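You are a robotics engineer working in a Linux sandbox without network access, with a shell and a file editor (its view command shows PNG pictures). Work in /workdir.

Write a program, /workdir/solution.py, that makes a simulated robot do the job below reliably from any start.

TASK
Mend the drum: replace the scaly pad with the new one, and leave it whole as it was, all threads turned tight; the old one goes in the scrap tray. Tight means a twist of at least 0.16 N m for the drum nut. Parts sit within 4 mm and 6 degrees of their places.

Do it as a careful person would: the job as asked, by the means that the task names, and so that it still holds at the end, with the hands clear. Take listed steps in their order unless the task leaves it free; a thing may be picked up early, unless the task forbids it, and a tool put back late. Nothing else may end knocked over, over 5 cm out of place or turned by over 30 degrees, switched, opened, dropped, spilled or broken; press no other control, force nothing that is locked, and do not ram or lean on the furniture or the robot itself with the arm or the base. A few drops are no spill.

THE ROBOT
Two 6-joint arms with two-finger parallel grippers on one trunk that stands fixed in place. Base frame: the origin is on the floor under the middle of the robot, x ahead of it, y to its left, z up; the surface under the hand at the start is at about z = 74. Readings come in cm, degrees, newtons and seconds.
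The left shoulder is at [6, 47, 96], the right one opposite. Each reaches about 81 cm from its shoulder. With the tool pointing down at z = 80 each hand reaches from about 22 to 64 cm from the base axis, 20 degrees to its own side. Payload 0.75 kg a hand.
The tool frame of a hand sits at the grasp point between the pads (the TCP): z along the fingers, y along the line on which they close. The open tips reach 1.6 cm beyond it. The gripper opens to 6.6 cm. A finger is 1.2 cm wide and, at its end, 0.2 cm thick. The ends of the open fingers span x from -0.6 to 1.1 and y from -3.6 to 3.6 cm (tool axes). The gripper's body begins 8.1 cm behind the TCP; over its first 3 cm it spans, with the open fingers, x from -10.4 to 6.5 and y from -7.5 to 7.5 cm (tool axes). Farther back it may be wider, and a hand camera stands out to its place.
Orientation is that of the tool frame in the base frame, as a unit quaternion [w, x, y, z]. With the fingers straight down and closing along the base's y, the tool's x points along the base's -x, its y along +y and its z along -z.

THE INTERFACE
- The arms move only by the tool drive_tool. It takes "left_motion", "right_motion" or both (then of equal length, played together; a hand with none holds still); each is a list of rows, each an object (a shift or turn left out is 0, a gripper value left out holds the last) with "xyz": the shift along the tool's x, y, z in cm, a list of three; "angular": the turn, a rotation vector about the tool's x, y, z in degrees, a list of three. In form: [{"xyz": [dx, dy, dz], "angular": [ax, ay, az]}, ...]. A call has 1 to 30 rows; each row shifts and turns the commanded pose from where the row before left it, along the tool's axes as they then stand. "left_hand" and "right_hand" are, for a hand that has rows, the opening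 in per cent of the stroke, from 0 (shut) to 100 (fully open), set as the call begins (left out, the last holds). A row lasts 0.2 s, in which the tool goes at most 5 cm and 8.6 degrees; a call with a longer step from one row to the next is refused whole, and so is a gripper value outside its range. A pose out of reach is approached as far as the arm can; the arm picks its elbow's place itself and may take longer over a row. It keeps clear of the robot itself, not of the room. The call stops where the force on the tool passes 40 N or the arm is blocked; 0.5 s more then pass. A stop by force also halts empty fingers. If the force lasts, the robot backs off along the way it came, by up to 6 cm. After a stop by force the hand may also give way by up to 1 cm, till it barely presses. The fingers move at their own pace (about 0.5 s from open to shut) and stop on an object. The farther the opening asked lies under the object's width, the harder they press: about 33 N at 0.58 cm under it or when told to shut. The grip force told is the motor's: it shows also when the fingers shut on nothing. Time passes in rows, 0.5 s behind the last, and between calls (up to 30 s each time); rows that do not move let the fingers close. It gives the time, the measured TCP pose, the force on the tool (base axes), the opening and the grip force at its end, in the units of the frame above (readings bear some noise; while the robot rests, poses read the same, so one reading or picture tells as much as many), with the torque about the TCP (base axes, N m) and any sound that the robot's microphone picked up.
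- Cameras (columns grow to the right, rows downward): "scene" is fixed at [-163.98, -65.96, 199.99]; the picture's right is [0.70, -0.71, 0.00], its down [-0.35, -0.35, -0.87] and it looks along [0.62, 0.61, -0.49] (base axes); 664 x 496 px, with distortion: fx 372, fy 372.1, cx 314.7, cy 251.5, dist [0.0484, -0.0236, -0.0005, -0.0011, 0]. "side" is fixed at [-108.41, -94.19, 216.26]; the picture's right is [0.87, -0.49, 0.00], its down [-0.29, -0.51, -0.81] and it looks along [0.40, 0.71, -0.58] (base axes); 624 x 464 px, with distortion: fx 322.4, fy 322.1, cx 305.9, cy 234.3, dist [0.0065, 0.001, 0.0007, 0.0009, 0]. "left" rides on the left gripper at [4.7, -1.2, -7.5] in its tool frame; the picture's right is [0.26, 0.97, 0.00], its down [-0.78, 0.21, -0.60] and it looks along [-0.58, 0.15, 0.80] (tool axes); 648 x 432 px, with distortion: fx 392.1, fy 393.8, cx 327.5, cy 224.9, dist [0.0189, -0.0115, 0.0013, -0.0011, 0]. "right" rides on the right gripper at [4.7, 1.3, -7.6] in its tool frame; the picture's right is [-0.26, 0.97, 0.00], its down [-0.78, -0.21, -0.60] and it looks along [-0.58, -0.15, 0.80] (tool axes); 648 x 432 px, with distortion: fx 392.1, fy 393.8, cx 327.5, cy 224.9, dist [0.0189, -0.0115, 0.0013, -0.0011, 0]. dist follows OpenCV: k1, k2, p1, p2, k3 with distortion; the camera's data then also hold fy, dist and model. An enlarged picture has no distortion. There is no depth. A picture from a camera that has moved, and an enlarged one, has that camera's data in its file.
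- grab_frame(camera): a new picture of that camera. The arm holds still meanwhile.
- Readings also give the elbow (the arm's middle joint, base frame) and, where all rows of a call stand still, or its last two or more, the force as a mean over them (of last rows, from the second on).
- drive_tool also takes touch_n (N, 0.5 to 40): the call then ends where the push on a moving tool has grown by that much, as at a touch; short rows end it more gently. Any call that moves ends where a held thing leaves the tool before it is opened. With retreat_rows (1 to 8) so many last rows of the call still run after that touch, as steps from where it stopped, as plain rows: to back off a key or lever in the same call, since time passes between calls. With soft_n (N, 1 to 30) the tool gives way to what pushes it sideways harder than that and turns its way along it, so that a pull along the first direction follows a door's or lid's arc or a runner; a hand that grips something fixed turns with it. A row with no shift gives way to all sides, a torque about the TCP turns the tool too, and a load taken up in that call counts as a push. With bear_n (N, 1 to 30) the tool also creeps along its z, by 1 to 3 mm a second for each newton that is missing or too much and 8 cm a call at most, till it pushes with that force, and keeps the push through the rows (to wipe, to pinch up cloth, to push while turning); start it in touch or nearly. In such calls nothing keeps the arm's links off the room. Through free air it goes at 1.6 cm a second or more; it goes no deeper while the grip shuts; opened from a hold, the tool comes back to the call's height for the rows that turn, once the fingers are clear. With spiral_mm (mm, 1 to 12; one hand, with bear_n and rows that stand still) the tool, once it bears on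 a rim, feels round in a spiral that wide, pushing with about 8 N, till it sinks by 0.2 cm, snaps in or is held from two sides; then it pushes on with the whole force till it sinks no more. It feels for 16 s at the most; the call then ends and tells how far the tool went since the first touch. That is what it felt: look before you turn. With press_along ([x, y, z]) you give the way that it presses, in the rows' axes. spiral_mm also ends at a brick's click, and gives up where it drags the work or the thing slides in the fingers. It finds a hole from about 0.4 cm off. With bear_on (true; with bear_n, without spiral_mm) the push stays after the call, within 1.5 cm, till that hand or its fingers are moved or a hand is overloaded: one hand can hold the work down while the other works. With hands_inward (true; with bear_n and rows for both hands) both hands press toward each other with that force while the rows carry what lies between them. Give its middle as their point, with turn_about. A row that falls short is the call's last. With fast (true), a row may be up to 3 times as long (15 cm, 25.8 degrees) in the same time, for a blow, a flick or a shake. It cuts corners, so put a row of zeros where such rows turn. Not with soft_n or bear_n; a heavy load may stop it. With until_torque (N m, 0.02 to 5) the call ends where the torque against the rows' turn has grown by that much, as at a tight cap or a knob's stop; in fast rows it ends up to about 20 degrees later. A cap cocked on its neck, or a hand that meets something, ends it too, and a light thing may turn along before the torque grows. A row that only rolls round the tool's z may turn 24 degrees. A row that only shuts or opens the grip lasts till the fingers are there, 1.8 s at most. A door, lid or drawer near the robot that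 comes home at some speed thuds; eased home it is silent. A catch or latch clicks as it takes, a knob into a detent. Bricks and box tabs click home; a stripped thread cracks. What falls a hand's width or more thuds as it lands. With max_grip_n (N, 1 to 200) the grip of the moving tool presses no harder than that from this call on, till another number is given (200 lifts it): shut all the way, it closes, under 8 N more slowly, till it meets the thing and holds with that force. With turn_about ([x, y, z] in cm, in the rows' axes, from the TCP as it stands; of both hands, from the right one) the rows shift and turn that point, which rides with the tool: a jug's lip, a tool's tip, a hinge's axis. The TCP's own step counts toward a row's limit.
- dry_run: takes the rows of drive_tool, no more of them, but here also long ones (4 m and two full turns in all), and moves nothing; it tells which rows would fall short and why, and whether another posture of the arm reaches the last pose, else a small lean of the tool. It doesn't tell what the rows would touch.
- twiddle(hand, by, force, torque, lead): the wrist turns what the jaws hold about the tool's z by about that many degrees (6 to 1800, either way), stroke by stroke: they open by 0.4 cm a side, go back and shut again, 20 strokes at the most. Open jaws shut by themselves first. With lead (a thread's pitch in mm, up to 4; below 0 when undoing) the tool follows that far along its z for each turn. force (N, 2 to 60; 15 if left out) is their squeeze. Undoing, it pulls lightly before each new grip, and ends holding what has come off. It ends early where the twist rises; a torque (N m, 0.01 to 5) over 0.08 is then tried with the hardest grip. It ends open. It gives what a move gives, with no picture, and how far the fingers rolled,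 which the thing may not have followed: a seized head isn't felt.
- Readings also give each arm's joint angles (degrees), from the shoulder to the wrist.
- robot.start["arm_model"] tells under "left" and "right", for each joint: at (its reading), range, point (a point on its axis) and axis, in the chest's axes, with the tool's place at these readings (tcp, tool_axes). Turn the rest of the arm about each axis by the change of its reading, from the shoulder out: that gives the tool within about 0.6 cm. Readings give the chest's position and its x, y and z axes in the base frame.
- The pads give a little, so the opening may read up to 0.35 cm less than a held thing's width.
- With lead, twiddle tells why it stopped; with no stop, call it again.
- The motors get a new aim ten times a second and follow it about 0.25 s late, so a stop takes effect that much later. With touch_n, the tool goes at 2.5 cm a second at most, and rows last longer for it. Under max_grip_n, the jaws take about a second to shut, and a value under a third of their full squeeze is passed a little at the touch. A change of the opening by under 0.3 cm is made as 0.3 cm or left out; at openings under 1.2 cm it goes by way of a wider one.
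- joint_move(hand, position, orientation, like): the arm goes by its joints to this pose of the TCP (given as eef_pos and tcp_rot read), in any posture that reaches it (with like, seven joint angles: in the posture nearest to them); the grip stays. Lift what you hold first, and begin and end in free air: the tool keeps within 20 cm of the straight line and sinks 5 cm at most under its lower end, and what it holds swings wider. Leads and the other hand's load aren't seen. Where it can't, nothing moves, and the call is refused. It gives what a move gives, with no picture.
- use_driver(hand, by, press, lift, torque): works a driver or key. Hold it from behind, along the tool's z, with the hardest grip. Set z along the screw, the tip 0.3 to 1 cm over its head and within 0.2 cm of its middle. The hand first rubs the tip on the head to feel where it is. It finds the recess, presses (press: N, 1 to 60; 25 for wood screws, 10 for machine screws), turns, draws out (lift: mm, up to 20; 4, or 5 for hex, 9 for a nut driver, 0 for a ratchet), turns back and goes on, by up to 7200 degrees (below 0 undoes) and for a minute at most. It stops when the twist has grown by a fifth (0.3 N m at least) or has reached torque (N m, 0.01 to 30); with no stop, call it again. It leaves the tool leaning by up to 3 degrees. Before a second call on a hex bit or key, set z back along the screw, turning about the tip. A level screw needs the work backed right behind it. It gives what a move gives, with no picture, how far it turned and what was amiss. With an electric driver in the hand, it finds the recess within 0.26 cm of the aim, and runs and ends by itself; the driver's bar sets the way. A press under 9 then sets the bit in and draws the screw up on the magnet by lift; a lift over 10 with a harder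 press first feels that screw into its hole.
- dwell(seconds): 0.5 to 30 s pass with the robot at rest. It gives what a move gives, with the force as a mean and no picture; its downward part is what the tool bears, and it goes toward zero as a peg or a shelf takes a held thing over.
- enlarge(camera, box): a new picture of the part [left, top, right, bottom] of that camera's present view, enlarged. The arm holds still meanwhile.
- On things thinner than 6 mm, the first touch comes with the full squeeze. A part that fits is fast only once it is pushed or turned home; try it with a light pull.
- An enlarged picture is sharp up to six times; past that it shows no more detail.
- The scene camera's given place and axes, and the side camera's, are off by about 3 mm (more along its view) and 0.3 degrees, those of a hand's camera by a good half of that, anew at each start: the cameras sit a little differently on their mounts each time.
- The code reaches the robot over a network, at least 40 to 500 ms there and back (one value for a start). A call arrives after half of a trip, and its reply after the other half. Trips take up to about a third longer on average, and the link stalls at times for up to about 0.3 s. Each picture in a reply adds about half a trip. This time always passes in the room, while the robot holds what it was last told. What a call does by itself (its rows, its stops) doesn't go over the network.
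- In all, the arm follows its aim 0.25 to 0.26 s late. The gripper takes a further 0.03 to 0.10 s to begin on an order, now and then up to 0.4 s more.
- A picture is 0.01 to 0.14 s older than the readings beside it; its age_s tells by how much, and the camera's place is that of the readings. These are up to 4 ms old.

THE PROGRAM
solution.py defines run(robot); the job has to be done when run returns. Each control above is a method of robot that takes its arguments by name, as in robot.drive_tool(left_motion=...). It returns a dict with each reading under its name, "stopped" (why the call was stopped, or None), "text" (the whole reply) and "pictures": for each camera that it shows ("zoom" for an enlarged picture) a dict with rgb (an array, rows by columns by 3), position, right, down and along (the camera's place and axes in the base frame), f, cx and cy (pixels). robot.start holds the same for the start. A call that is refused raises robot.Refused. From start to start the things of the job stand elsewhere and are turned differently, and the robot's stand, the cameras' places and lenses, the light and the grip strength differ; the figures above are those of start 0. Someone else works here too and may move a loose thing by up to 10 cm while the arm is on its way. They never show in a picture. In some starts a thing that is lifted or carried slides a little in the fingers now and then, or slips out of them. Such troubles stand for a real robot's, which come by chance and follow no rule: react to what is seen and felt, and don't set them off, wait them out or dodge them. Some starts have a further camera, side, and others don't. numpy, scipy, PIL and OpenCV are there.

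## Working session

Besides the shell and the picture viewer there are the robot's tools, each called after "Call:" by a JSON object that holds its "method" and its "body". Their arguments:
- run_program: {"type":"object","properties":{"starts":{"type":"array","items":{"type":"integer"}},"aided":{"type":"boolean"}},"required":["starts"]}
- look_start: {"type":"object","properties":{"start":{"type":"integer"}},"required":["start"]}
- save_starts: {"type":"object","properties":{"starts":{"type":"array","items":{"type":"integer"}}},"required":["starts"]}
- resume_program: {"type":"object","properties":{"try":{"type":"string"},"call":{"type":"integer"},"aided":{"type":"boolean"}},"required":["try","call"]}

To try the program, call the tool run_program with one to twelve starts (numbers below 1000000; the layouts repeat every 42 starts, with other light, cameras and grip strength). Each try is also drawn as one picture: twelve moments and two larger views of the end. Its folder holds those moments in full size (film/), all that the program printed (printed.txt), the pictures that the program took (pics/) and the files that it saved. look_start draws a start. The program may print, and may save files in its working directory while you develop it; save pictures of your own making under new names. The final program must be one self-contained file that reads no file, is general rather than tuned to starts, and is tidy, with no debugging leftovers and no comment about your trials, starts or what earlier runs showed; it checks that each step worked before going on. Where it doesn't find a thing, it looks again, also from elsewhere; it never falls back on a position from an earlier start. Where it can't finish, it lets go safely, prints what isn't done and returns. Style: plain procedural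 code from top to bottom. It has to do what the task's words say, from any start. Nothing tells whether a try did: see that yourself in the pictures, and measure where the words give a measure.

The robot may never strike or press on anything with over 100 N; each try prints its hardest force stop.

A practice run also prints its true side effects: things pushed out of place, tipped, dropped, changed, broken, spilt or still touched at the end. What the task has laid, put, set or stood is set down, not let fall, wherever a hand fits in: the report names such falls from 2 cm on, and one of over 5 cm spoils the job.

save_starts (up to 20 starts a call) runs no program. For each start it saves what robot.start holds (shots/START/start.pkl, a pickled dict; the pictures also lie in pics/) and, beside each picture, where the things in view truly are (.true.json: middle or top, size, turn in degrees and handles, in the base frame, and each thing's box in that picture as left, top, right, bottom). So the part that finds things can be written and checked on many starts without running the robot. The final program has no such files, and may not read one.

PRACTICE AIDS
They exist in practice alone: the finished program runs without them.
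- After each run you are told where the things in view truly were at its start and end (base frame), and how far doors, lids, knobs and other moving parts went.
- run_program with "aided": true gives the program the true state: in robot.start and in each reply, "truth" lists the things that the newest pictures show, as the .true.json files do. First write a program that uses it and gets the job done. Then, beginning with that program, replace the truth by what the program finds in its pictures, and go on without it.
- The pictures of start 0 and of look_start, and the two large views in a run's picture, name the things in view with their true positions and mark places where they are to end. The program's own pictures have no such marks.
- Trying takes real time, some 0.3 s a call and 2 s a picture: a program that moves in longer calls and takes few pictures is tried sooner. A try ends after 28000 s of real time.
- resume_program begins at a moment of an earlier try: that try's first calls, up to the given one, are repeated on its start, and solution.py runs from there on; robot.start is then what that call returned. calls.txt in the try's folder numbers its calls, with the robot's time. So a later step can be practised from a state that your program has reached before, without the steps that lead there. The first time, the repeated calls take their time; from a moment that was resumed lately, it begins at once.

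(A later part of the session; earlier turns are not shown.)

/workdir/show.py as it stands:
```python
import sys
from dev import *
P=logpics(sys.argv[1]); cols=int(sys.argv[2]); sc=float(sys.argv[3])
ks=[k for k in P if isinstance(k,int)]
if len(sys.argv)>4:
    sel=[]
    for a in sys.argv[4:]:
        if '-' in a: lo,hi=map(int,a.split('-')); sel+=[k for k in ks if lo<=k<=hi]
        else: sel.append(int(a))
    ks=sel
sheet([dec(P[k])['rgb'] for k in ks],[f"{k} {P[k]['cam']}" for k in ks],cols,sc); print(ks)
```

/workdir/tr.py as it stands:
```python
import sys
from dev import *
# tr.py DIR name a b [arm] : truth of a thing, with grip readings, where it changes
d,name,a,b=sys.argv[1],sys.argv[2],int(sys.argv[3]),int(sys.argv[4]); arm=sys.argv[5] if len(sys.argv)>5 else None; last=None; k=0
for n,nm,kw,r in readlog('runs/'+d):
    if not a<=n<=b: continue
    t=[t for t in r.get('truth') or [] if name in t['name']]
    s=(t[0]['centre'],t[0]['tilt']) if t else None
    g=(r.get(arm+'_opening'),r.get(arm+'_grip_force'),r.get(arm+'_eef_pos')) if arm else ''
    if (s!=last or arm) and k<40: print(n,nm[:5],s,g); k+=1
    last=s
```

Call:
{"method": "run_program", "body": {"starts": [112,113,114,115,116,117,118,119,120,121,122,123], "aided": true}}

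```text
start 112: the program ran to its end; ended at 735 s after 481 calls; force stops 7, the hardest at 44 N; side effects: none; picture: runs/063_start112/film.png
truly, at the start (base frame, cm): new pad middle [36.1, 30.4, 81.2], turned 113.0 degrees; end wheel middle [36.5, -1.0, 90.0], turned -90.0 degrees; thrust collar middle [36.5, -1.0, 91.9], turned -90.0 degrees; drum nut middle [36.5, -1.0, 93.1], turned -90.0 degrees; axle bush middle [36.5, -1.0, 95.0], turned -90.0 degrees; scaly pad middle [36.5, -1.0, 83.4], turned -90.0 degrees; scrap top [36.0, -27.5, 75.6], turned -90.0 degrees; drum cage middle [36.5, -1.0, 85.5], turned -90.0 degrees; drum kit board middle [32.0, -1.0, 75.5], turned -90.0 degrees; scrap tray middle [36.0, -27.5, 76.9], turned -90.0 degrees
truly, at the end (base frame, cm): new pad middle [36.1, 30.4, 81.2], turned 113.0 degrees; end wheel middle [36.5, -1.0, 90.0], turned -88.0 degrees; thrust collar middle [36.5, -1.0, 91.9], turned -90.0 degrees; drum nut middle [36.5, -46.3, 74.7], turned -113.0 degrees; axle bush middle [36.8, -53.0, 74.9], turned -135.0 degrees; scaly pad middle [36.4, -1.0, 83.4], turned -87.0 degrees; scrap top [36.0, -27.5, 75.6], turned -90.0 degrees; scrap tray middle [36.0, -27.5, 76.9], turned -90.0 degrees; drum leaflet middle [65.3, -23.5, 87.3], turned -84.0 degrees
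Mishap: the drum nut slipped out of the fingers
Mishap: the drum nut slipped out of the fingers
Mishap: something is in the way beside the drum nut
Mishap: something is in the way beside the drum nut
Mishap: something is in the way beside the drum nut
Mishap: the fingers did not close on the drum nut as they should
Mishap: something is in the way beside the drum nut
Mishap: something is in the way beside the drum nut
Stopped, as something is in the way beside the drum nut.
Not done: take off the drum nut; take off the thrust collar; take off the end wheel; put the scaly pad into the tray; fit the new pad; put back the end wheel; put back the thrust collar; put back the drum nut; tighten the drum nut; put back the axle bush
calls 481 clock 735.0 cpu 26

start 113: the program ran to its end; ended at 1150 s after 743 calls; force stops 0; side effects: none; picture: runs/063_start113/film.png
truly, at the start (base frame, cm): new pad middle [45.7, 36.6, 81.2], turned 144.0 degrees; end wheel middle [41.5, 4.0, 90.0], turned -90.0 degrees; thrust collar middle [41.5, 4.0, 91.9], turned -90.0 degrees; drum nut middle [41.5, 4.0, 93.1], turned -90.0 degrees; scaly pad middle [41.5, 4.0, 83.4], turned -90.0 degrees; scrap top [41.0, -22.5, 75.6], turned -90.0 degrees; drum cage middle [41.5, 4.0, 85.5], turned -90.0 degrees; drum kit board middle [37.0, 4.0, 75.5], turned -90.0 degrees; scrap tray middle [41.0, -22.5, 76.9], turned -90.0 degrees
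truly, at the end (base frame, cm): new pad middle [41.5, 4.0, 83.4], turned 145.0 degrees; end wheel middle [41.5, 4.0, 90.0], turned -75.0 degrees; thrust collar middle [41.5, 4.0, 91.9], turned -63.0 degrees; scaly pad middle [42.3, -22.3, 81.6], turned -92.0 degrees; scrap top [41.0, -22.5, 75.6], turned -90.0 degrees; drum cage middle [41.5, 4.0, 85.5], turned -89.0 degrees; drum kit board middle [37.0, 4.0, 75.5], turned -90.0 degrees; scrap tray middle [41.0, -22.5, 76.9], turned -90.0 degrees
Mishap: the drum nut slipped out of the fingers
Left for later: the drum nut was not found
Mishap: the drum nut was not found
Mishap: the drum nut was not found
Mishap: the drum nut was not found
Mishap: the drum nut was not found
Mishap: the drum nut was not found
Mishap: the drum nut was not found
Mishap: the drum nut was not found
Mishap: the drum nut was not found
Stopped, as the drum nut was not found.
Not done: put back the drum nut; tighten the drum nut; put back the axle bush
calls 743 clock 1150.1 cpu 19

start 114: the program ran to its end; ended at 987 s after 763 calls; force stops 0; side effects: none; picture: runs/063_start114/film.png
truly, at the start (base frame, cm): new pad middle [40.6, 21.8, 81.2], turned 179.0 degrees; end wheel middle [41.5, 4.0, 90.0], turned -90.0 degrees; scaly pad middle [41.5, 4.0, 83.4], turned -90.0 degrees; scrap top [41.0, -22.5, 75.6], turned -90.0 degrees; drum cage middle [41.5, 4.0, 85.5], turned -90.0 degrees; drum kit board middle [37.0, 4.0, 75.5], turned -90.0 degrees; scrap tray middle [41.0, -22.5, 76.9], turned -90.0 degrees
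truly, at the end (base frame, cm): new pad middle [41.5, 4.0, 83.4], turned 176.0 degrees; end wheel middle [41.5, 4.0, 90.0], turned -88.0 degrees; thrust collar middle [41.5, 4.1, 91.9], turned -89.0 degrees; drum nut middle [41.5, 4.0, 93.1], turned -56.0 degrees; axle bush middle [41.5, 4.0, 95.0], turned -91.0 degrees; scaly pad middle [41.0, -23.7, 81.6], turned -90.0 degrees; scrap top [41.0, -22.5, 75.6], turned -90.0 degrees; scrap tray middle [41.0, -22.5, 76.9], turned -90.0 degrees; drum cage middle [41.5, 4.0, 85.5], turned -92.0 degrees
Mishap: the drum nut slipped out of the fingers
Mishap: the drum nut slipped out of the fingers
The drum is mended.
calls 763 clock 987.4 cpu 18

start 115: the program ran to its end; ended at 824 s after 641 calls; force stops 0; side effects: none; picture: runs/063_start115/film.png
truly, at the start (base frame, cm): new pad middle [38.8, 37.6, 81.2], turned -143.0 degrees; end wheel middle [36.5, 9.0, 90.0], turned -90.0 degrees; thrust collar middle [36.5, 9.0, 91.9], turned -90.0 degrees; drum nut middle [36.5, 9.0, 93.1], turned -90.0 degrees; axle bush middle [36.5, 9.0, 95.0], turned -90.0 degrees; scaly pad middle [36.5, 9.0, 83.4], turned -90.0 degrees; scrap top [36.0, -17.5, 75.6], turned -90.0 degrees; drum cage middle [36.5, 9.0, 85.5], turned -90.0 degrees; drum kit board middle [32.0, 9.0, 75.5], turned -90.0 degrees; scrap tray middle [36.0, -17.5, 76.9], turned -90.0 degrees
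truly, at the end (base frame, cm): new pad middle [36.4, 9.0, 83.4], turned -150.0 degrees; end wheel middle [36.5, 9.1, 90.0], turned -89.0 degrees; thrust collar middle [36.5, 9.1, 91.9], turned -86.0 degrees; drum nut middle [36.5, 9.0, 93.1], turned 8.0 degrees; axle bush middle [36.5, 9.0, 95.0], turned -92.0 degrees; scaly pad middle [36.3, -17.7, 81.6], turned -87.0 degrees; scrap top [36.0, -17.5, 75.6], turned -90.0 degrees; scrap tray middle [36.0, -17.5, 76.9], turned -90.0 degrees; drum cage middle [36.5, 9.0, 85.5], turned -93.0 degrees; drum kit board middle [32.0, 9.0, 75.5], turned -90.0 degrees
The drum is mended.
calls 641 clock 823.5 cpu 11

start 116: the program ran to its end; ended at 885 s after 702 calls; force stops 0; side effects: none; picture: runs/063_start116/film.png
truly, at the start (base frame, cm): new pad middle [41.6, 12.2, 81.2], turned 79.0 degrees; end wheel middle [36.5, -6.0, 90.0], turned -90.0 degrees; thrust collar middle [36.5, -6.0, 91.9], turned -90.0 degrees; drum nut middle [36.5, -6.0, 93.1], turned -90.0 degrees; axle bush middle [36.5, -6.0, 95.0], turned -90.0 degrees; scaly pad middle [36.5, -6.0, 83.4], turned -90.0 degrees; scrap top [36.0, -32.5, 75.6], turned -90.0 degrees; drum cage middle [36.5, -6.0, 85.5], turned -90.0 degrees; scrap tray middle [36.0, -32.5, 76.9], turned -90.0 degrees; drum kit board middle [32.0, -6.0, 75.5], turned -90.0 degrees; drum leaflet middle [66.1, -31.6, 87.3], turned -80.0 degrees
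truly, at the end (base frame, cm): new pad middle [36.4, -5.9, 83.4], turned 74.0 degrees; end wheel middle [36.5, -5.9, 90.0], turned -95.0 degrees; drum nut middle [36.5, -6.0, 93.1], turned 108.0 degrees; axle bush middle [36.5, -6.0, 95.0], turned -91.0 degrees; scaly pad middle [34.7, -33.4, 81.6], turned -84.0 degrees; scrap top [36.0, -32.5, 75.6], turned -90.0 degrees; scrap tray middle [36.0, -32.5, 76.9], turned -90.0 degrees; drum leaflet middle [66.1, -31.6, 87.3], turned -80.0 degrees; drum cage middle [36.5, -6.0, 85.5], turned -92.0 degrees
The drum is mended.
calls 702 clock 885.2 cpu 12

start 117: the program ran to its end; ended at 906 s after 699 calls; force stops 1, the hardest at 40 N; side effects: none; picture: runs/063_start117/film.png
truly, at the start (base frame, cm): new pad middle [36.3, 15.1, 81.2], turned 105.0 degrees; end wheel middle [36.5, -6.0, 90.0], turned -90.0 degrees; thrust collar middle [36.5, -6.0, 91.9], turned -90.0 degrees; drum nut middle [36.5, -6.0, 93.1], turned -90.0 degrees; axle bush middle [36.5, -6.0, 95.0], turned -90.0 degrees; scaly pad middle [36.5, -6.0, 83.4], turned -90.0 degrees; scrap top [36.0, -32.5, 75.6], turned -90.0 degrees; drum cage middle [36.5, -6.0, 85.5], turned -90.0 degrees; drum kit board middle [32.0, -6.0, 75.5], turned -90.0 degrees; scrap tray middle [36.0, -32.5, 76.9], turned -90.0 degrees
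truly, at the end (base frame, cm): new pad middle [36.5, -6.1, 83.4], turned 102.0 degrees; end wheel middle [36.5, -6.0, 90.0], turned -91.0 degrees; thrust collar middle [36.5, -6.0, 91.9], turned -79.0 degrees; drum nut middle [36.5, -6.0, 93.1], turned 31.0 degrees; axle bush middle [36.5, -6.0, 95.0], turned -89.0 degrees; scaly pad middle [36.0, -32.4, 81.6], turned -88.0 degrees; scrap top [36.0, -32.5, 75.6], turned -90.0 degrees; scrap tray middle [36.0, -32.5, 76.9], turned -90.0 degrees; drum leaflet middle [66.4, -29.9, 87.3], turned -80.0 degrees; drum cage middle [36.5, -6.0, 85.5], turned -91.0 degrees
Mishap: the fingers did not close on the thrust collar as they should
The drum is mended.
calls 699 clock 905.8 cpu 14

start 118: the program ran to its end; ended at 1056 s after 684 calls; force stops 0; side effects: none; picture: runs/063_start118/film.png
truly, at the start (base frame, cm): new pad middle [43.8, 23.7, 81.2], turned 56.0 degrees; end wheel middle [36.5, -1.0, 90.0], turned -90.0 degrees; drum nut middle [36.5, -1.0, 93.1], turned -90.0 degrees; axle bush middle [36.5, -1.0, 95.0], turned -90.0 degrees; scaly pad middle [36.5, -1.0, 83.4], turned -90.0 degrees; scrap top [36.0, -27.5, 75.6], turned -90.0 degrees; drum cage middle [36.5, -1.0, 85.5], turned -90.0 degrees; drum kit board middle [32.0, -1.0, 75.5], turned -90.0 degrees; scrap tray middle [36.0, -27.5, 76.9], turned -90.0 degrees
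truly, at the end (base frame, cm): new pad middle [36.4, -1.1, 83.4], turned 50.0 degrees; end wheel middle [36.5, -1.1, 90.0], turned -94.0 degrees; thrust collar middle [36.5, -0.9, 91.9], turned -105.0 degrees; drum nut middle [36.5, -1.0, 93.1], turned -8.0 degrees; axle bush middle [36.5, -1.0, 95.0], turned -78.0 degrees; scaly pad middle [36.0, -27.3, 81.6], turned -89.0 degrees; scrap top [36.0, -27.5, 75.6], turned -90.0 degrees; scrap tray middle [36.0, -27.5, 76.9], turned -90.0 degrees; drum leaflet middle [64.2, -31.5, 87.3], turned -98.0 degrees
The drum is mended.
calls 684 clock 1056.3 cpu 12

start 119: the program ran to its end; ended at 1001 s after 774 calls; force stops 0; side effects: none; picture: runs/063_start119/film.png
truly, at the start (base frame, cm): new pad middle [33.9, 37.5, 81.2], turned 37.0 degrees; end wheel middle [36.5, 9.0, 90.0], turned -90.0 degrees; thrust collar middle [36.5, 9.0, 91.9], turned -90.0 degrees; drum nut middle [36.5, 9.0, 93.1], turned -90.0 degrees; scaly pad middle [36.5, 9.0, 83.4], turned -90.0 degrees; scrap top [36.0, -17.5, 75.6], turned -90.0 degrees; drum cage middle [36.5, 9.0, 85.5], turned -90.0 degrees; drum kit board middle [32.0, 9.0, 75.5], turned -90.0 degrees; scrap tray middle [36.0, -17.5, 76.9], turned -90.0 degrees
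truly, at the end (base frame, cm): new pad middle [36.5, 8.9, 83.4], turned 33.0 degrees; end wheel middle [36.4, 9.0, 90.0], turned -84.0 degrees; thrust collar middle [36.4, 9.0, 91.9], turned -64.0 degrees; drum nut middle [36.5, 9.0, 93.1], turned 19.0 degrees; axle bush middle [36.5, 9.0, 95.0], turned -92.0 degrees; scaly pad middle [36.4, -18.1, 81.6], turned -89.0 degrees; scrap top [36.0, -17.5, 75.6], turned -90.0 degrees; scrap tray middle [36.0, -17.5, 76.9], turned -90.0 degrees; drum cage middle [36.5, 9.0, 85.5], turned -92.0 degrees; drum kit board middle [32.0, 9.0, 75.5], turned -90.0 degrees
Mishap: the thrust collar slipped out of the fingers
The drum is mended.
calls 774 clock 1001.2 cpu 15

start 120: the program ran to its end; ended at 993 s after 770 calls; force stops 0; side effects: none; picture: runs/063_start120/film.png
truly, at the start (base frame, cm): new pad middle [37.0, 29.6, 81.2], turned 82.0 degrees; end wheel middle [36.5, -1.0, 90.0], turned -90.0 degrees; drum nut middle [36.5, -1.0, 93.1], turned -90.0 degrees; axle bush middle [36.5, -1.0, 95.0], turned -90.0 degrees; scaly pad middle [36.5, -1.0, 83.4], turned -90.0 degrees; scrap top [36.0, -27.5, 75.6], turned -90.0 degrees; drum cage middle [36.5, -1.0, 85.5], turned -90.0 degrees; drum kit board middle [32.0, -1.0, 75.5], turned -90.0 degrees; scrap tray middle [36.0, -27.5, 76.9], turned -90.0 degrees
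truly, at the end (base frame, cm): new pad middle [36.5, -1.1, 83.4], turned 78.0 degrees; end wheel middle [36.5, -1.0, 90.0], turned -102.0 degrees; thrust collar middle [36.5, -1.0, 91.9], turned -99.0 degrees; drum nut middle [36.5, -1.0, 93.1], turned 110.0 degrees; axle bush middle [36.5, -1.0, 95.0], turned -78.0 degrees; scaly pad middle [36.3, -27.5, 81.6], turned -94.0 degrees; scrap top [36.0, -27.5, 75.6], turned -90.0 degrees; scrap tray middle [36.0, -27.5, 76.9], turned -90.0 degrees; drum leaflet middle [67.4, -27.3, 87.3], turned -105.0 degrees
Mishap: the drum nut slipped out of the fingers
Mishap: the thrust collar slipped out of the fingers
The drum is mended.
calls 770 clock 992.5 cpu 15

start 121: the program ran to its end; ended at 978 s after 774 calls; force stops 0; side effects: none; picture: runs/063_start121/film.png
truly, at the start (base frame, cm): new pad middle [51.4, 28.7, 81.2], turned -165.0 degrees; end wheel middle [41.5, 4.0, 90.0], turned -90.0 degrees; drum nut middle [41.5, 4.0, 93.1], turned -90.0 degrees; axle bush middle [41.5, 4.0, 95.0], turned -90.0 degrees; scaly pad middle [41.5, 4.0, 83.4], turned -90.0 degrees; scrap top [41.0, -22.5, 75.6], turned -90.0 degrees; drum cage middle [41.5, 4.0, 85.5], turned -90.0 degrees; scrap tray middle [41.0, -22.5, 76.9], turned -90.0 degrees; drum kit board middle [37.0, 4.0, 75.5], turned -90.0 degrees
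truly, at the end (base frame, cm): new pad middle [41.6, 3.9, 83.4], turned -171.0 degrees; end wheel middle [41.6, 3.9, 90.0], turned -89.0 degrees; thrust collar middle [41.5, 4.0, 91.9], turned -82.0 degrees; drum nut middle [41.5, 4.0, 93.1], turned 24.0 degrees; axle bush middle [41.5, 4.0, 95.0], turned -91.0 degrees; scaly pad middle [41.3, -22.4, 81.6], turned -89.0 degrees; scrap top [41.0, -22.5, 75.6], turned -90.0 degrees; scrap tray middle [41.0, -22.5, 76.9], turned -90.0 degrees; drum cage middle [41.5, 4.0, 85.5], turned -91.0 degrees
The drum is mended.
calls 774 clock 977.8 cpu 13

start 122: the program ran to its end; ended at 837 s after 657 calls; force stops 0; side effects: none; picture: runs/063_start122/film.png
truly, at the start (base frame, cm): new pad middle [36.5, 14.0, 81.2], turned -132.0 degrees; end wheel middle [36.5, -6.0, 90.0], turned -90.0 degrees; thrust collar middle [36.5, -6.0, 91.9], turned -90.0 degrees; drum nut middle [36.5, -6.0, 93.1], turned -90.0 degrees; axle bush middle [36.5, -6.0, 95.0], turned -90.0 degrees; scaly pad middle [36.5, -6.0, 83.4], turned -90.0 degrees; scrap top [36.0, -32.5, 75.6], turned -90.0 degrees; drum cage middle [36.5, -6.0, 85.5], turned -90.0 degrees; drum kit board middle [32.0, -6.0, 75.5], turned -90.0 degrees; scrap tray middle [36.0, -32.5, 76.9], turned -90.0 degrees
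truly, at the end (base frame, cm): new pad middle [36.4, -6.0, 83.4], turned -137.0 degrees; end wheel middle [36.5, -6.0, 90.0], turned -91.0 degrees; drum nut middle [36.5, -6.0, 93.1], turned 32.0 degrees; scaly pad middle [35.7, -32.8, 81.6], turned -85.0 degrees; scrap top [36.0, -32.5, 75.6], turned -90.0 degrees; scrap tray middle [36.0, -32.5, 76.9], turned -90.0 degrees; drum leaflet middle [68.3, -33.5, 87.3], turned -104.0 degrees; drum cage middle [36.5, -6.0, 85.5], turned -92.0 degrees
The drum is mended.
calls 657 clock 836.9 cpu 12

start 123: the program ran to its end; ended at 1064 s after 796 calls; force stops 0; side effects: none; picture: runs/063_start123/film.png
truly, at the start (base frame, cm): new pad middle [37.9, 23.4, 81.2], turned 66.0 degrees; end wheel middle [36.5, 4.0, 90.0], turned -90.0 degrees; thrust collar middle [36.5, 4.0, 91.9], turned -90.0 degrees; drum nut middle [36.5, 4.0, 93.1], turned -90.0 degrees; axle bush middle [36.5, 4.0, 95.0], turned -90.0 degrees; scaly pad middle [36.5, 4.0, 83.4], turned -90.0 degrees; scrap top [36.0, -22.5, 75.6], turned -90.0 degrees; drum cage middle [36.5, 4.0, 85.5], turned -90.0 degrees; scrap tray middle [36.0, -22.5, 76.9], turned -90.0 degrees; drum kit board middle [32.0, 4.0, 75.5], turned -90.0 degrees
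truly, at the end (base frame, cm): new pad middle [36.6, 4.1, 83.4], turned 65.0 degrees; end wheel middle [36.5, 4.0, 90.0], turned -80.0 degrees; thrust collar middle [36.5, 4.0, 91.9], turned -80.0 degrees; drum nut middle [36.5, 4.0, 93.1], turned -159.0 degrees; axle bush middle [36.5, 4.0, 95.0], turned -92.0 degrees; scaly pad middle [35.8, -23.1, 81.6], turned -87.0 degrees; scrap top [36.0, -22.5, 75.6], turned -90.0 degrees; drum leaflet middle [59.3, -30.4, 87.3], turned -90.0 degrees; scrap tray middle [36.0, -22.5, 76.9], turned -90.0 degrees; drum cage middle [36.5, 4.0, 85.5], turned -93.0 degrees
Mishap: the drum nut slipped out of the fingers
The drum is mended.
calls 796 clock 1064.3 cpu 15
```

```bash
cd /workdir && cat src/g_fallen.py
```

```text
# ---------------------------------------------------------------- parts that have fallen

def length(part):
    return part.solids[-1][2]


def blobs(view, part, centre, radius):
    """Places on the level plane through centre where something of the part's size and colour stands out."""
    size = part.face[0]
    places, colours, free = plan(view, centre, radius + 3 * size, size / 5)
    inner = cv2.GaussianBlur(colours, (0, 0), 3)
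    contrast = np.log((inner + 4) / (cv2.medianBlur(np.uint8(colours), 27) + 4.))
    contrast = contrast.min(2) if part is BUSH else np.linalg.norm(contrast - contrast.mean(2, keepdims=True), axis=2)
    score = contrast * np.exp(-.5 * ((tint(inner) - part.tint) ** 2).sum(2) / .3 ** 2)
    score *= free & (np.linalg.norm(places - centre, axis=2) < radius)
    peaks = (score == cv2.dilate(score, np.ones((11, 11)))) & (score > max(.03, .4 * score.max()))
    return places[peaks][np.argsort(-score[peaks])[:3]]


def end_for_end(views, fits):
    """Whether fits of the bush are the wrong way round. It is a cap, and its dark hole belongs at its foot."""
    holes, facings = [0], []
    for view, found in zip(views, fits):
        ray = view.eye - found.p
        facings.append(found.rot[:, 2] @ ray / np.linalg.norm(ray))
        size = 2 * int(.4 * view.focal[0] / np.linalg.norm(ray)) + 1
        shade = 2 * np.log(cv2.GaussianBlur(view.image.mean(2), (0, 0), 1.5) + 4)
        dips = cv2.morphologyEx(shade, cv2.MORPH_BLACKHAT, cv2.getStructuringElement(cv2.MORPH_ELLIPSE, (size, size)))
        end = project(view, found.p + length(BUSH) * found.rot[:, 2] * (facings[-1] > 0))
        holes.append((abs(facings[-1]) > .2) * sample(dips, end + size / 12 * ROUND_ABOUT[None, :, :2]).max())
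    return (max(holes) > .5) == (max(facings, key=abs) > 0)


def fit_ways(view, part, middle):
    """For each way in which a part can stand or lie, its best fit to the blobs near middle."""
    ways = [UPRIGHT] + [UPTURNED] * (part is NUT)
    ways += [turn(yaw * UP) @ turn([0, 90, 0]) for yaw in range(0, 360 if part is NUT else 180, 30)]
    nearer = at_height(view.eye - middle, 0) / np.linalg.norm((view.eye - middle)[:2])
    starts = [blob + shift * nearer for blob in blobs(view, part, middle, 2.5)[:2] for shift in (0, .5, 1)]
    return [best_of(fit([view], part, start - length(part) / 2 * rot[:, 2], rot, FALLEN, (20, 14, 9, 6, 4, 3, 2))
                    for start in starts) for rot in ways if starts]


def centre_of(part, found):
    return found.p + length(part) / 2 * found.rot[:, 2]


def likeness(view, part, found):
    """The share of a fitted outline that lies on edges, less how far the colour within it is off the part's."""
    within = .75 * (found.p + rims(part) @ found.rot.T) + .25 * centre_of(part, found)
    return found.support - np.median(np.linalg.norm(tint(sample(view.image, project(view, within)[None])) - part.tint, axis=2))


def triangulate(views, centres, lowest):
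    """The place, not under the height lowest, at which several views put a thing, or None if they disagree.
    Each view tells the direction better than the distance."""
    rays = [(centre - view.eye) / np.linalg.norm(centre - view.eye) for centre, view in zip(centres, views)]
    weights = [np.eye(3) - .9 * np.outer(ray, ray) for ray in rays]
    place = np.linalg.solve(sum(weights), sum(weight @ centre for weight, centre in zip(weights, centres)))
    if all(np.linalg.norm(weight @ (centre - place)) < .7 for weight, centre in zip(weights, centres)):
        return place + max(lowest - place[2], 0) * sum(rays) / sum(rays)[2]


def examine(arm, part, middle):
    """Look at a blob enlarged, from several sides. Gives the part's foot and axes, or None if it isn't that."""
    views, rows = [], []
    for swing in (0, -35, 35, -70, 70):
        view = zoom(arm, view_from(arm, middle, 0, 41, swing), middle, 6)
        row = fit_ways(view, part, middle)
        if row and likeness(view, part, best_of(row)) > part.likeness:
            views.append(view)
            rows.append(row)
            middle = centre_of(part, best_of(row))
        if len(views) == 3 or swing == 35 and not views:
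            break
    if len(views) < 2:
        return None
    fits = max(zip(*rows), key=lambda fits: sum(found.merit for found in fits))
    found, floor = best_of(fits), TABLE if off_board(arm, middle) > -.8 else BOARD
    height = length(part) / 2 if abs(found.rot[2, 2]) > .7 else part.face[0]
    middle = triangulate(views, [centre_of(part, each) for each in fits], floor + height)
    if middle is None:
        return None
    if part is BUSH and end_for_end(views, fits):
        found.rot = found.rot @ UPTURNED
    found.p = middle - length(part) / 2 * found.rot[:, 2]
    return found


def in_reach(arm, place, margin):
    return np.linalg.norm((place - arm.shoulder)[:2]) < 60 + margin and STAND[0] - margin < place[0] < 60 + margin


def hunt(arm, part):
    """Search ever farther round the place where a part was last, and first on top of what stands near it."""
    if part is WHEEL:
        found = search(arm, part, at_height(part.place, TABLE), 22, UNKNOWN)
        return best_of([found, fit([look(arm)], part, found.p + 2 * found.rot[:, 2], found.rot @ UPTURNED, UNKNOWN)])
    tops = [thing.place + (thing.face[1] + .7) * UP for thing in (WHEEL, PAD, OLD_PAD) if off_axle(arm, thing.place) > 2]
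    tops.append(on_axle(arm, WHEEL.seat + WHEEL.face[1] + .7))
    areas = [(top, 7.5, 0) for top in tops if np.linalg.norm((top - part.place)[:2]) < 12 and top[2] > TABLE + 5]
    shifts = ROUND_ABOUT[np.r_[0, 0, 0:5, 8:12, 6:8, 12:14]]
    areas += [(at_height(part.place + 11 * shift, BOARD + .2), 16, (0, 55, -55)[number % 3])
              for number, shift in enumerate(shifts)]
    tried = []
    for gaze, radius, swing in areas:
        if not in_reach(arm, gaze, 5):
            continue
        for middle in blobs(view_from(arm, gaze, -10, 40, swing), part, gaze, radius):
            if in_reach(arm, middle, 1) and all(np.linalg.norm(middle - other) > 1 for other in tried):
                tried.append(middle)
                found = examine(arm, part, middle)
                if found:
                    return found
    raise Astray('the %s was not found' % part.name)


def grasps(arm, part, point, axis):
    """Ways to take a part that has this axis, those first that tip it farthest toward upright: the
    hand's heading, and its pitch at taking and at leaving."""
    if abs(axis[2]) < .5:
        top = np.degrees(np.arctan2(axis[1], axis[0]))
        raising, lowering, tips = [top], [top + 180], (70, 55)
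        others = [top + 90, top - 90], [top + swing for swing in range(0, 360, 15) if swing % 90]
    else:
        swings = sorted(range(-165, 181, 15), key=lambda swing: abs(abs(swing) - 85))
        raising = lowering = [bearing(arm, point) + swing for swing in swings]
        others, tips = [], [88] if axis[2] < 0 else []
    if part is WHEEL and tips:
        return [(yaw, first, last) for first, last in ((-42, 72), (50, -60)) for yaw in raising]
    ways = []
    for tip in tips:
        ways += [(yaw, 46 - tip, 46) for yaw in raising] + [(yaw, tip - 42, -42) for yaw in lowering]
    for yaws in (raising + lowering, *others):
        ways += [(yaw, pitch, pitch) for pitch in (0, 25, -20, 40, -35) for yaw in yaws]
    return ways


def taking(part, found, rot):
    """Where a tool with these axes pinches a part as it lies: an upturned wheel by the ring on its underside."""
    axis = found.rot[:, 2]
    if part is WHEEL and axis[2] < 0:
        return found.p + 3.83 * np.cross(axis, np.cross(rot[:, 1], axis)) - rot @ PINCH
    return found.p + axis * (part.pinch if axis[2] > .5 else length(part) / 2 - .15 * (axis[2] < -.5)) - rot @ PINCH


def leaving(part, found, rot):
    """Where a tool with these axes holds the part just over its free place, and where it goes after letting go.
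    An upturned wheel is tipped past its edge, and rolls over to the side when it is let go."""
    p = part.home + (1.5 + (part.pinch if found.rot[2, 2] > .5 else part.face[0])) * UP - rot @ PINCH
    if part is WHEEL and found.rot[2, 2] < 0:
        p = p + 7 * rot[:, 1]
        return [(p, rot), (p - 10 * at_height(rot[:, 2], 0) - 1.5 * UP, rot)]
    return [(p, rot), (p + 2.5 * UP, rot)]


def rescue_route(arm, part, found):
    """The hand's poses down to a part, and down to its free place and away."""
    def room(way):
        return min(.5, finger_room(arm, part, taking(part, found, pointing(*way[:2])), pointing(*way[:2])))

    start = pose(arm)
    above = part.home + 11 * UP, pointing(bearing(arm, part.home), 0)
    for yaw, first, last in sorted(grasps(arm, part, found.p, found.rot[:, 2]), key=room, reverse=True):
        take = pointing(yaw, first)
        p, back = taking(part, found, take), -take[:, 2]
        to_part = [start, (at_height(p + 7 * back, start[0][2]), take), (p + 7 * back, take), (p + 2.5 * back, take), (p, take)]
        if min(min(clearance(arm, part, *step) - 1, finger_room(arm, part, *step) + .3) for step in to_part) < 0:
            continue
        for side in (90, -90, 50, -50):
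            leave = pointing(bearing(arm, part.home) + side, last)
            to_home = [above, (above[0], leave)] + leaving(part, found, leave)
            if min(clearance(arm, part, *step) for step in to_home[2:]) > 1 and can_go(arm, to_part + to_part[::-1] + to_home):
                return to_part, to_home
    raise Astray('the %s lies where it cannot be gripped' % part.name)


def rescue(arm, part, found):
    """Bring a part that lies askew or in a tight spot to a free place, and tip it toward upright on the way."""
    choose_places(arm, [part], 8)
    nearest = min(np.linalg.norm((found.p - other)[:2]) for other in (arm.drum, PAD.place, OLD_PAD.place))
    crowded = nearest < 20 or found.p[0] < STAND[0] + 8
    above = at_height(found.p, PIN_TOP + 4 if crowded else TABLE + 13)
    for pitch in sorted(range(-40, 61, 5), key=abs):
        rot = pointing(bearing(arm, found.p), pitch)
        if 27 < stretch(arm, above, rot) < 56:
            break
    go_over(arm, above, rot, opening=part.width + 2)
    to_part, to_home = rescue_route(arm, part, found)
    for p, rot in to_part[1:-1]:
        reach(arm, p, rot, 1.5)
    view = look(arm)
    found = refit(blurred(view), part, found.p, found.rot, ON_TABLE, .5 * ROUND_ABOUT[1:14])
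    if found:
        found = refit(view, part, found.p, found.rot, ON_TABLE, []) or found
        settle(arm, taking(part, found, rot), rot, .1, .12, 8)
        if link.now['stopped']:
            raise Trouble('something is in the way beside the %s' % part.name)
        close_on(arm, part, found.p, UPRIGHT, [.3 if part is WHEEL else length(part)] if found.rot[2, 2] < .5 else [])
    for p, rot in to_part[2::-1]:
        reach(arm, p, rot, 1.5)
    if found:
        go_over(arm, *to_home[0])
        for p, rot in to_home[1:3]:
            reach(arm, p, rot, 1.5)
        dive(arm, 3.)
        ease(arm)
        open_on(arm, 2)
        for p, rot in to_home[3:] + to_home[1::-1]:
            reach(arm, p, rot, 1.5)
```

```bash
cd /workdir && cat nt.sh; cat tmp/tr.py; cat tmp/show.py; cat dev_tail.py
```

```text
#!/bin/bash
# nt.sh DIR(run_start, e.g. 030_start1) from to [all]
f=$(ls -d runs/$1 2>/dev/null || ls -d runs/$1* | head -1)/notes.txt
awk -v a=$2 -v b=$3 '$1>=a && $1<=b' $f | sed -E -e 's/\[1,1,0.50,2,2,10\]/D/; s/\[1,1,0.30,1,1,10\]/T/; s/(refit \[_,[^,]*,\[[^]]*\]).* ->/\1 ->/; s/  */ /g; s/\[ /[/g; s/ \(0\)//; s/,M//' | if [ -z "$4" ]; then grep -v " travel .*True\| > \|let_go\| grip .*,[1-9]\| settle .*True\| roll "; else cat; fi | cut -c1-170
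import sys,pickle
run=sys.argv[1]; a,b=int(sys.argv[2]),int(sys.argv[3]); names=sys.argv[4].split(',')
f=open('runs/%s/log.pkl'%run,'rb')
while True:
    try: n,name,k,d=pickle.load(f)
    except EOFError: break
    if a<=n<=b:
        print(n,d['where'][-2:],' | '.join('%s %s t%s'%(t['name'],t.get('centre'),t.get('tilt')) for t in d.get('truth') or [] if t['name'] in names))
import sys
from lib import *
run=sys.argv[1]; F=frames('runs/'+run); cs=[int(a) for a in sys.argv[2:]]
ims=[np.uint8(255*(decode(F[c][1])['rgb']/255.)**.7) for c in cs]
tiles(ims,cs,2)


# ======== development wrapper ========
import pickle, time, functools, os
np.set_printoptions(precision=2, suppress=True, linewidth=200)
class Log:
    def __init__(s, robot):
        s.robot = robot; s.n = 0; s.start = robot.start; s.Refused = robot.Refused; s.truth = {}
        s.f = open('log.pkl', 'wb'); s.put(0, 'start', {}, robot.start)
    def put(s, n, name, k, r):
        d = dict(r)
        if 'pictures' in d:
            d['pictures'] = {c: dict(p, rgb=cv2.imencode('.png', p['rgb'])[1]) for c, p in d['pictures'].items()}
        if name in ('grab_frame', 'enlarge') and hasattr(link, 'arms'):
            d['arms'] = {a.name: dict(offset=a.offset, eye=getattr(a, 'eye', None), drum=a.drum, holds=a.holds and dict(vars(a.holds), part=a.holds.part.name)) for a in link.arms}
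        d['where'] = list(STACK)
        pickle.dump((n, name, k, d), s.f); s.f.flush()
        for t in r.get('truth') or []: s.truth[t['name']] = t
    def __getattr__(s, name):
        f = getattr(s.robot, name)
        def g(**k):
            s.n += 1
            r = f(**k); s.put(s.n, name, k, r)
            ex = [l for l in r['text'].split('\n') if l.startswith(('heard', 'stopped')) or 'out of reach' in l]
            if ex: note('!!', [e[:170] for e in ex])
            return r
        return g
STACK = []
NOTES = open('notes.txt', 'w')
def short(x):
    if isinstance(x, SimpleNamespace):
        if hasattr(x, 'support'): return '<%s t%s seen %.2f sup %.2f>' % (x.p, np.round(np.degrees(x.rot[:2, 2]), 1), x.seen, x.support)
        return getattr(x, 'name', '_')
    if isinstance(x, (list, tuple)): return '[' + ','.join(short(y) for y in x) + ']'
    if isinstance(x, np.ndarray) and x.size > 6: return 'M'
    if isinstance(x, (float, np.floating)): return '%.2f' % x
    return str(x)
def note(*a):
    NOTES.write('%4d %6.1f %s%s\n' % (link.robot.n, link.now['clock'], ' ' * len(STACK), ' '.join(x if isinstance(x, str) else short(x) if not isinstance(x, list) else str(x) for x in a))); NOTES.flush()
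def trace(name, enter=False, after=None):
    f = globals()[name]
    @functools.wraps(f)
    def g(*a, **k):
        if enter: note('>', name, short(a))
        STACK.append(name); n0 = link.robot.n
        try: r = f(*a, **k)
        except Trouble as e:
            STACK.pop(); note('x', name, repr(e)); raise
        STACK.pop(); note(name, '' if enter else short(a), '->', short(r), '(%d)' % (link.robot.n - n0), after(r, *a) if after else '')
        return r
    globals()[name] = g
def tru(name):
    t = link.robot.truth.get(name)
    return '%s %s t%s' % (name, t['centre'], t['tilt']) if t else ''
def miss(r, arm, p, rot, *a):
    P, R = pose(arm); return 'miss %s %s' % (P - p, np.round(turn_vector(R @ rot.T), 1))
for n in TRACE_ENTER:
    if n in globals(): trace(n, True)
trace('locate', after=lambda r, v, part, *a: tru(part.name)); trace('refit', after=lambda r, v, part, *a: tru(getattr(part, 'name', '')))
trace('roll', after=lambda r, arm, *a: 'j5 %.0f twist %.2f load %.1f %s' % (wound(arm), torque(arm), load(arm), pose(arm)[0])); trace('see_held', after=lambda r, arm, *a: '%s %s' % (arm.holds.p, np.round(np.degrees(arm.holds.rot[:2, 2]), 1)))
trace('locate_pad', after=lambda r, v, part, *a: tru(part.name)); trace('settle', after=miss); trace('travel', after=miss); trace('grip', after=lambda r, arm, *a: link.now[arm.name + '_grip_force'])
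trace('dive', after=lambda r, arm, *a: '%s load %.1f' % (pose(arm)[0], load(arm))); trace('ease', after=lambda r, arm, *a: '%s load %.1f' % (pose(arm)[0], load(arm)))
trace('fit_offsets', after=lambda r, arms: ' '.join('%s %s' % (a.offset, a.drum) for a in arms) + ' maxres %.1f' % abs(r[6 * len(arms):]).max())
_run = globals().get('run'); _new_arm = new_arm
def new_arm(*a):
    arm = _new_arm(*a); link.arms = [x for x in getattr(link, 'arms', []) if x.name != arm.name] + [arm]; return arm
def run(robot):
    log = Log(robot); link.robot = log; link.now = robot.start; t = time.process_time()
    try: (globals().get('experiment') or _run)(log)
    finally: print('calls', log.n, 'clock', link.now['clock'], 'cpu %.0f' % (time.process_time() - t))
```

```bash
cd /workdir && cat src/f_parts.py src/j_job.py
```

```text
# ---------------------------------------------------------------- handling the wheel and the small parts

def on_axle(arm, z):
    """The point of the drum's axis at the height z, by this arm's last sight of the drum."""
    return arm.drum + (z - WHEEL.seat) * UP


def off_axle(arm, point):
    return np.linalg.norm((point - arm.drum)[:2])


def working(arm, place, swing=0):
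    return pointing(bearing(arm, place) + swing, PITCH)


def note_drum(arm, wheel):
    """Take the axle's place, at the height of its thread, from a close sight of the wheel."""
    arm.drum = wheel.p + 5.5 * (wheel.rot[:, 2] - UP)


def see_on_axle(arm, part):
    """Measure the drum from close above. Gives the wheel if the part is on the axle, else None."""
    shape = stack([], ORDER[1:ORDER.index(part) + 1])
    for attempt in range(3):
        go_over(arm, on_axle(arm, PIN_TOP + 5 + 3 * attempt), working(arm, arm.drum), opening=STROKE)
        view = look(arm)
        wheel = locate(view, WHEEL, arm.drum, 2.5, ON_DRUM, shape)
        if wheel and abs(wheel.p[2] - WHEEL.seat) < 1:
            note_drum(arm, wheel)
            foot = on_axle(arm, part.seat + NUT_RUN / 2 * (part is NUT))
            return wheel if part is WHEEL or has_colour(view, part, foot) else None
    if part is not WHEEL:
        raise Trouble('the drum could not be measured')


def hover(arm, part, foot, rot):
    """Stand with the open fingers just over a part."""
    p = foot + (part.pinch + 1.5) * UP - rot @ PINCH
    reach(arm, p, rot, 1.5, opening=part.width + 2)
    settle(arm, p, rot, .2, .5, 3)


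def close_on(arm, part, foot, axes=UPRIGHT, other_widths=()):
    """Grip a part across its width, or across one of the other widths that are given."""
    p, rot = pose(arm)
    width = grip(arm, 0)
    if all(abs(width - due) > .35 for due in (part.width, *other_widths)):
        raise Trouble('the fingers did not close on the %s as they should' % part.name)
    arm.holds = SimpleNamespace(part=part, p=rot.T @ (foot - p) * [1, 0, 1], rot=rot.T @ axes, least=width - .6)


def pinch(arm, part, foot, axes, rot):
    """Come down on a part from just over it and grip it."""
    settle(arm, foot + part.pinch * UP - rot @ PINCH, rot, .08, .12, 8)
    close_on(arm, part, foot, axes)


def see_held(arm, view):
    """Measure how the part sits in the fingers, and mark what it hides in the view."""
    held = arm.holds
    shifts = [view.rot @ [x, 0, z] for x in (-.3, 0, .3) for z in (-.3, 0, .3, .6)]
    found = refit(view, held.part, view.tcp + view.rot @ held.p, view.rot @ held.rot, IN_HAND, shifts)
    if found:
        held.p, held.rot = view.rot.T @ (found.p - view.tcp), view.rot.T @ found.rot
    cover(view, view.tcp + (held.p + rims(held.part) @ held.rot.T) @ view.rot.T, 5)


def carrying(arm, foot):
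    """The tool's pose at which the held part stands upright with its foot at the given place."""
    rot = working(arm, foot)
    rot = turn(np.degrees(np.cross(rot @ arm.holds.rot[:, 2], UP))) @ rot
    return foot - rot @ arm.holds.p, rot


def slide(arm, p, rot):
    """Go straight up or down in short steps, as along the axle. False if something is in the way."""
    start = pose(arm)[0][2]
    for z in np.linspace(start, p[2], int(np.ceil(abs(p[2] - start) / 1.4)) + 1)[1:]:
        travel(arm, at_height(p, z), rot, .7)
        settle(arm, at_height(p, z), rot, .15, .5, 2)
        if abs(load(arm)) > 2.5 * TOUCH:
            return False
    return True


def go_up(arm, height):
    p, rot = pose(arm)
    reach(arm, p + height * UP, rot, 1.)


def open_on(arm, gap):
    """Open the fingers by so much."""
    part = arm.holds.part
    part.place, arm.holds = held_foot(arm), None
    grip(arm, part.width + gap)


def let_go(arm):
    ease(arm)
    open_on(arm, 2)
    go_up(arm, 4)


def see_wheel_below(arm):
    """With a part in the hand, measure that part and the wheel under it."""
    view, part = look(arm), arm.holds.part
    see_held(arm, view)
    return part is not WHEEL and locate(view, WHEEL, arm.drum, 1.5, ON_DRUM, stack([], ORDER[1:ORDER.index(part)]))


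def lift_off(arm):
    """Draw the held part up off the axle."""
    part = arm.holds.part
    foot = at_height(arm.drum, PIN_TOP - part.mouth + .8)
    p, rot = pose(arm)
    if part is NUT:
        slide(arm, p + 1.2 * UP, rot)
        wheel = see_wheel_below(arm)
        if wheel and wheel.p[2] > arm.drum[2] + .55:
            slide(arm, p, rot)
            raise Trouble('the nut is still on its thread')
    if not slide(arm, at_height(p, (foot - rot @ arm.holds.p)[2]), rot):
        raise Trouble('the %s sticks on the axle' % part.name)
    reach(arm, *carrying(arm, at_height(foot, PIN_TOP + 3.5)))
    see_held(arm, look(arm))


def set_down(arm):
    """Stand the held part on its place on the table."""
    part = arm.holds.part
    go_over(arm, *carrying(arm, part.home + 4 * UP))
    see_held(arm, look(arm))
    reach(arm, *carrying(arm, part.home + 1.2 * UP), 1.)
    if dive(arm, 2.5):
        raise Trouble('the %s did not meet the table' % part.name)
    let_go(arm)


def off_board(arm, points):
    """How far points lie beside the kit's board; below 0 they are over it."""
    return (np.abs((points - arm.drum)[..., :2] - BOARD_MIDDLE) - BOARD_HALF).max(-1)


def off_tray(points):
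    return (np.abs(points - OLD_PAD.home)[..., :2] - TRAY_HALF).max(-1)


def obstacles(arm, points, taken):
    """For the robot's stand and each thing on the table but the one to be taken: how far the points lie
    beside it, and how far above it."""
    rounds = [(arm.drum, 7, WHEEL.seat), (arm.drum, 1.5, PIN_TOP)]
    rounds += [(thing.place, thing.face[0], thing.place[2] + thing.face[1])
               for thing in ORDER + [PAD, OLD_PAD] if thing is not taken and off_axle(arm, thing.place) > 2]
    bodies = [(np.linalg.norm((points - centre)[:, :2], axis=1) - radius, top) for centre, radius, top in rounds]
    bodies += [(points[:, 0] - STAND[0], STAND[1]), (off_board(arm, points), BOARD),
               (off_tray(points) if off_tray(taken.place) > 0 else -.4 - off_tray(points), BOARD + 3.5)]
    return [(beside, points[:, 2] - top) for beside, top in bodies]


def clearance(arm, taken, p, rot):
    """How far the hand's body at this pose stays off all obstacles."""
    return min(np.maximum(beside, above).min() for beside, above in obstacles(arm, p + BODY @ rot.T, taken))


def finger_room(arm, taken, p, rot):
    """How far the fingers at this pose, opened for a part, stay beside all that stands higher than they do."""
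    points = np.array([(x, side * (taken.width / 2 + 1 + y), z) for side in (-1, 1) for x, y, z in FINGER])
    return min(beside[above < -.2].min(initial=9) for beside, above in obstacles(arm, p + points @ rot.T, taken))


def clear_way(arm, part):
    """Tool axes with which a standing part can be picked up in the usual way. None if there is no room for that."""
    for swing in (0, 30, -30, 60, -60, 90):
        rot = working(arm, part.place, swing)
        p = part.place + part.pinch * UP - rot @ PINCH
        if off_axle(arm, part.place) > 12 and min(clearance(arm, part, p, rot), finger_room(arm, part, p, rot)) > 1:
            return rot


def pick_up(arm, part):
    """Find a part that is off the drum, stand it up on a free place if need be, and lift it."""
    again = False
    for _ in range(10):
        if part.fallen or clear_way(arm, part) is None:
            found = hunt(arm, part)
            part.place = found.p
            part.fallen = again or found.rot[2, 2] < .8 or clear_way(arm, part) is None
            again = not part.fallen
            if part.fallen:
                rescue(arm, part, found)
                continue
        view = view_from(arm, part.place + part.face[1] * UP, PITCH, 13 + part.face[0])
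        found = locate(view, part, part.place, 3)
        if not found or np.linalg.norm(found.p - part.place) > 1.2:
            part.place, part.fallen = found.p if found else part.place, not found
            continue
        part.place = found.p
        rot = clear_way(arm, part)
        if rot is None:
            continue
        hover(arm, part, found.p, rot)
        if refit(look(arm), part, found.p, found.rot, ON_TABLE, []):
            pinch(arm, part, found.p, found.rot, rot)
            reach(arm, *carrying(arm, part.place + 4 * UP), 1.)
            see_held(arm, look(arm))
            return
    raise Trouble('the %s could not be picked up' % part.name)


def thread_on(arm):
    """Get the hole of the held part over the axle's tip."""
    part = arm.holds.part
    for number, shift in enumerate(ROUND_ABOUT):
        if number % 5 == 0:
            go_over(arm, *carrying(arm, on_axle(arm, PIN_TOP + 3.5)))
            wheel = see_wheel_below(arm)
            if wheel:
                note_drum(arm, wheel)
            reach(arm, *carrying(arm, on_axle(arm, PIN_TOP - part.mouth + 1.)), 1.)
        aim = on_axle(arm, PIN_TOP - part.mouth + .4) + part.catch * turn(bearing(arm, arm.drum) * UP) @ shift
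        settle(arm, *carrying(arm, aim), .05, .2, 8)
        if dive(arm, held_foot(arm)[2] - aim[2] + 1.):
            return
        ease(arm, aim[2] - held_foot(arm)[2] + .1)
    raise Trouble('the %s did not go onto the axle' % part.name)


def put_on(arm, height):
    """Thread the held part onto the axle and work it down till its foot rests at that height."""
    thread_on(arm)
    for shift in ROUND_ABOUT[:10]:
        rest_at = on_axle(arm, height) + .15 * shift
        settle(arm, *carrying(arm, at_height(rest_at, held_foot(arm)[2])), .07, .4, 3)
        if held_foot(arm)[2] < rest_at[2] + 1 or slide(arm, *carrying(arm, rest_at + .5 * UP)):
            dive(arm, 1.5)
        if held_foot(arm)[2] < rest_at[2] - .7:
            break
        if held_foot(arm)[2] < rest_at[2] + .45:
            return
        ease(arm, .2)
    raise Trouble('the %s does not come to rest on its seat' % arm.holds.part.name)


# ---------------------------------------------------------------- the job

def fetch(arm, part):
    """Get a part into the hand, from the axle or from wherever else it is."""
    wheel = off_axle(arm, part.place) < 4 and see_on_axle(arm, part)
    if not wheel:
        pick_up(arm, part)
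        return
    part.fallen = False
    if part is BUSH:
        pull_bush(arm)
        return
    if part is NUT:
        unscrew(arm)
    foot = on_axle(arm, part.seat + NUT_RUN * (part is NUT))
    hover(arm, part, foot, working(arm, foot))
    pinch(arm, part, foot, wheel.rot, working(arm, foot))
    lift_off(arm)


def park(arm, part):
    """Take a part off the drum and stand it on the table. One that has fallen where it can't be got at
    is left there till the pads have been moved."""
    choose_places(arm, ORDER[:ORDER.index(part) + 1])
    try:
        fetch(arm, part)
        set_down(arm)
    except Astray as trouble:
        if not part.fallen:
            raise
        print('Left for later:', trouble)


def put_back(arm, part):
    """Put a part back on the drum."""
    fetch(arm, part)
    link.heard = ''
    put_on(arm, part.seat + NUT_RUN * (part is NUT))
    if part is BUSH:
        press_home(arm)
    let_go(arm)
    if not see_on_axle(arm, part):
        part.fallen = True
        raise Trouble('the %s is not on its seat' % part.name)


def free_hand(arm):
    """Put down what the hand still holds, and rise clear."""
    if arm.holds and arm.holds.part in ORDER:
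        foot = held_foot(arm)
        if off_axle(arm, foot) < 1 and foot[2] < PIN_TOP - arm.holds.part.mouth - .5:
            let_go(arm)
        else:
            go_up(arm, 3)
            set_down(arm)
    elif arm.holds and off_axle(arm, held_foot(arm)) < 3 and held_foot(arm)[2] < PAD.seat + 2:
        leave_pad(arm)
    elif arm.holds:
        raise_pad(arm)
        stand_pad(arm)
    if link.now[arm.name + '_opening'] > .3:
        grip(arm, link.now[arm.name + '_opening'] + 1)
    p, rot = pose(arm)
    travel(arm, at_height(p, max(p[2], CARRY)), rot, 2.)


def recover(arm):
    for _ in range(2):
        try:
            return free_hand(arm)
        except Trouble as trouble:
            print('Mishap:', trouble)


def persist(step, arm, *parts):
    """Do a step. Where it goes wrong, free the hand and begin it anew from what is then seen."""
    for tries_left in range(7, -1, -1):
        try:
            return step(arm, *parts)
        except Trouble as trouble:
            print('Mishap:', trouble)
            recover(arm)
            if not tries_left:
                raise


def survey(arm):
    """Calibrate an arm on the drum. The left one also finds the new pad, the right one the tray."""
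    calibrate([arm, arm.mate], arm)
    if arm.name == 'left':
        PAD.place = PAD.home = search(arm, PAD, at_height(arm.drum + [0, 25, 0], BOARD), 22, ON_TABLE).p
    else:
        find_tray(arm)
    rest(arm)


def prepare(left, right):
    """Get both arms ready. Gives the one that is nearer to the drum."""
    for arm in (left, right):
        persist(find_fingers, arm)
    for arm in (left, right):
        persist(rest, arm)
    for arm in (left, right):
        persist(survey, arm)
    worker = min((left, right), key=lambda arm: np.linalg.norm(arm.drum - arm.shoulder))
    for part in ORDER + [OLD_PAD]:
        part.place = on_axle(worker, part.seat)
    return worker


def job_list(left, right, worker):
    """The job in its order: words for each step, the function that does it, the arm, and the part."""
    job = [('take off the ' + part.name, park, worker, part) for part in ORDER[::-1]]
    job += [('put the scaly pad into the tray', scrap_pad, right), ('fit the new pad', fit_pad, left)]
    for part in ORDER:
        job.append(('put back the ' + part.name, put_back, worker, part))
        if part is NUT:
            job.append(('tighten the drum nut', tighten, worker))
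    return job


def run(robot):
    link.robot, link.now = robot, robot.start
    left, right = new_arm('left', robot.start), new_arm('right', robot.start)
    left.mate, right.mate = right, left
    for part in ORDER + [PAD, OLD_PAD]:
        part.fallen, part.missed, part.home, part.axes = False, False, None, UPRIGHT
    job = job_list(left, right, None)
    try:
        job = job_list(left, right, prepare(left, right))
        while job:
            _, step, arm, *parts = job[0]
            persist(step, arm, *parts)
            job.pop(0)
            if not job or job[0][2] is not arm:
                persist(rest, arm)
    except Trouble as trouble:
        print('Stopped, as %s.' % trouble)
        for arm in (left, right):
            recover(arm)
    print('Not done: ' + '; '.join(words for words, *_ in job) if job else 'The drum is mended.')
```

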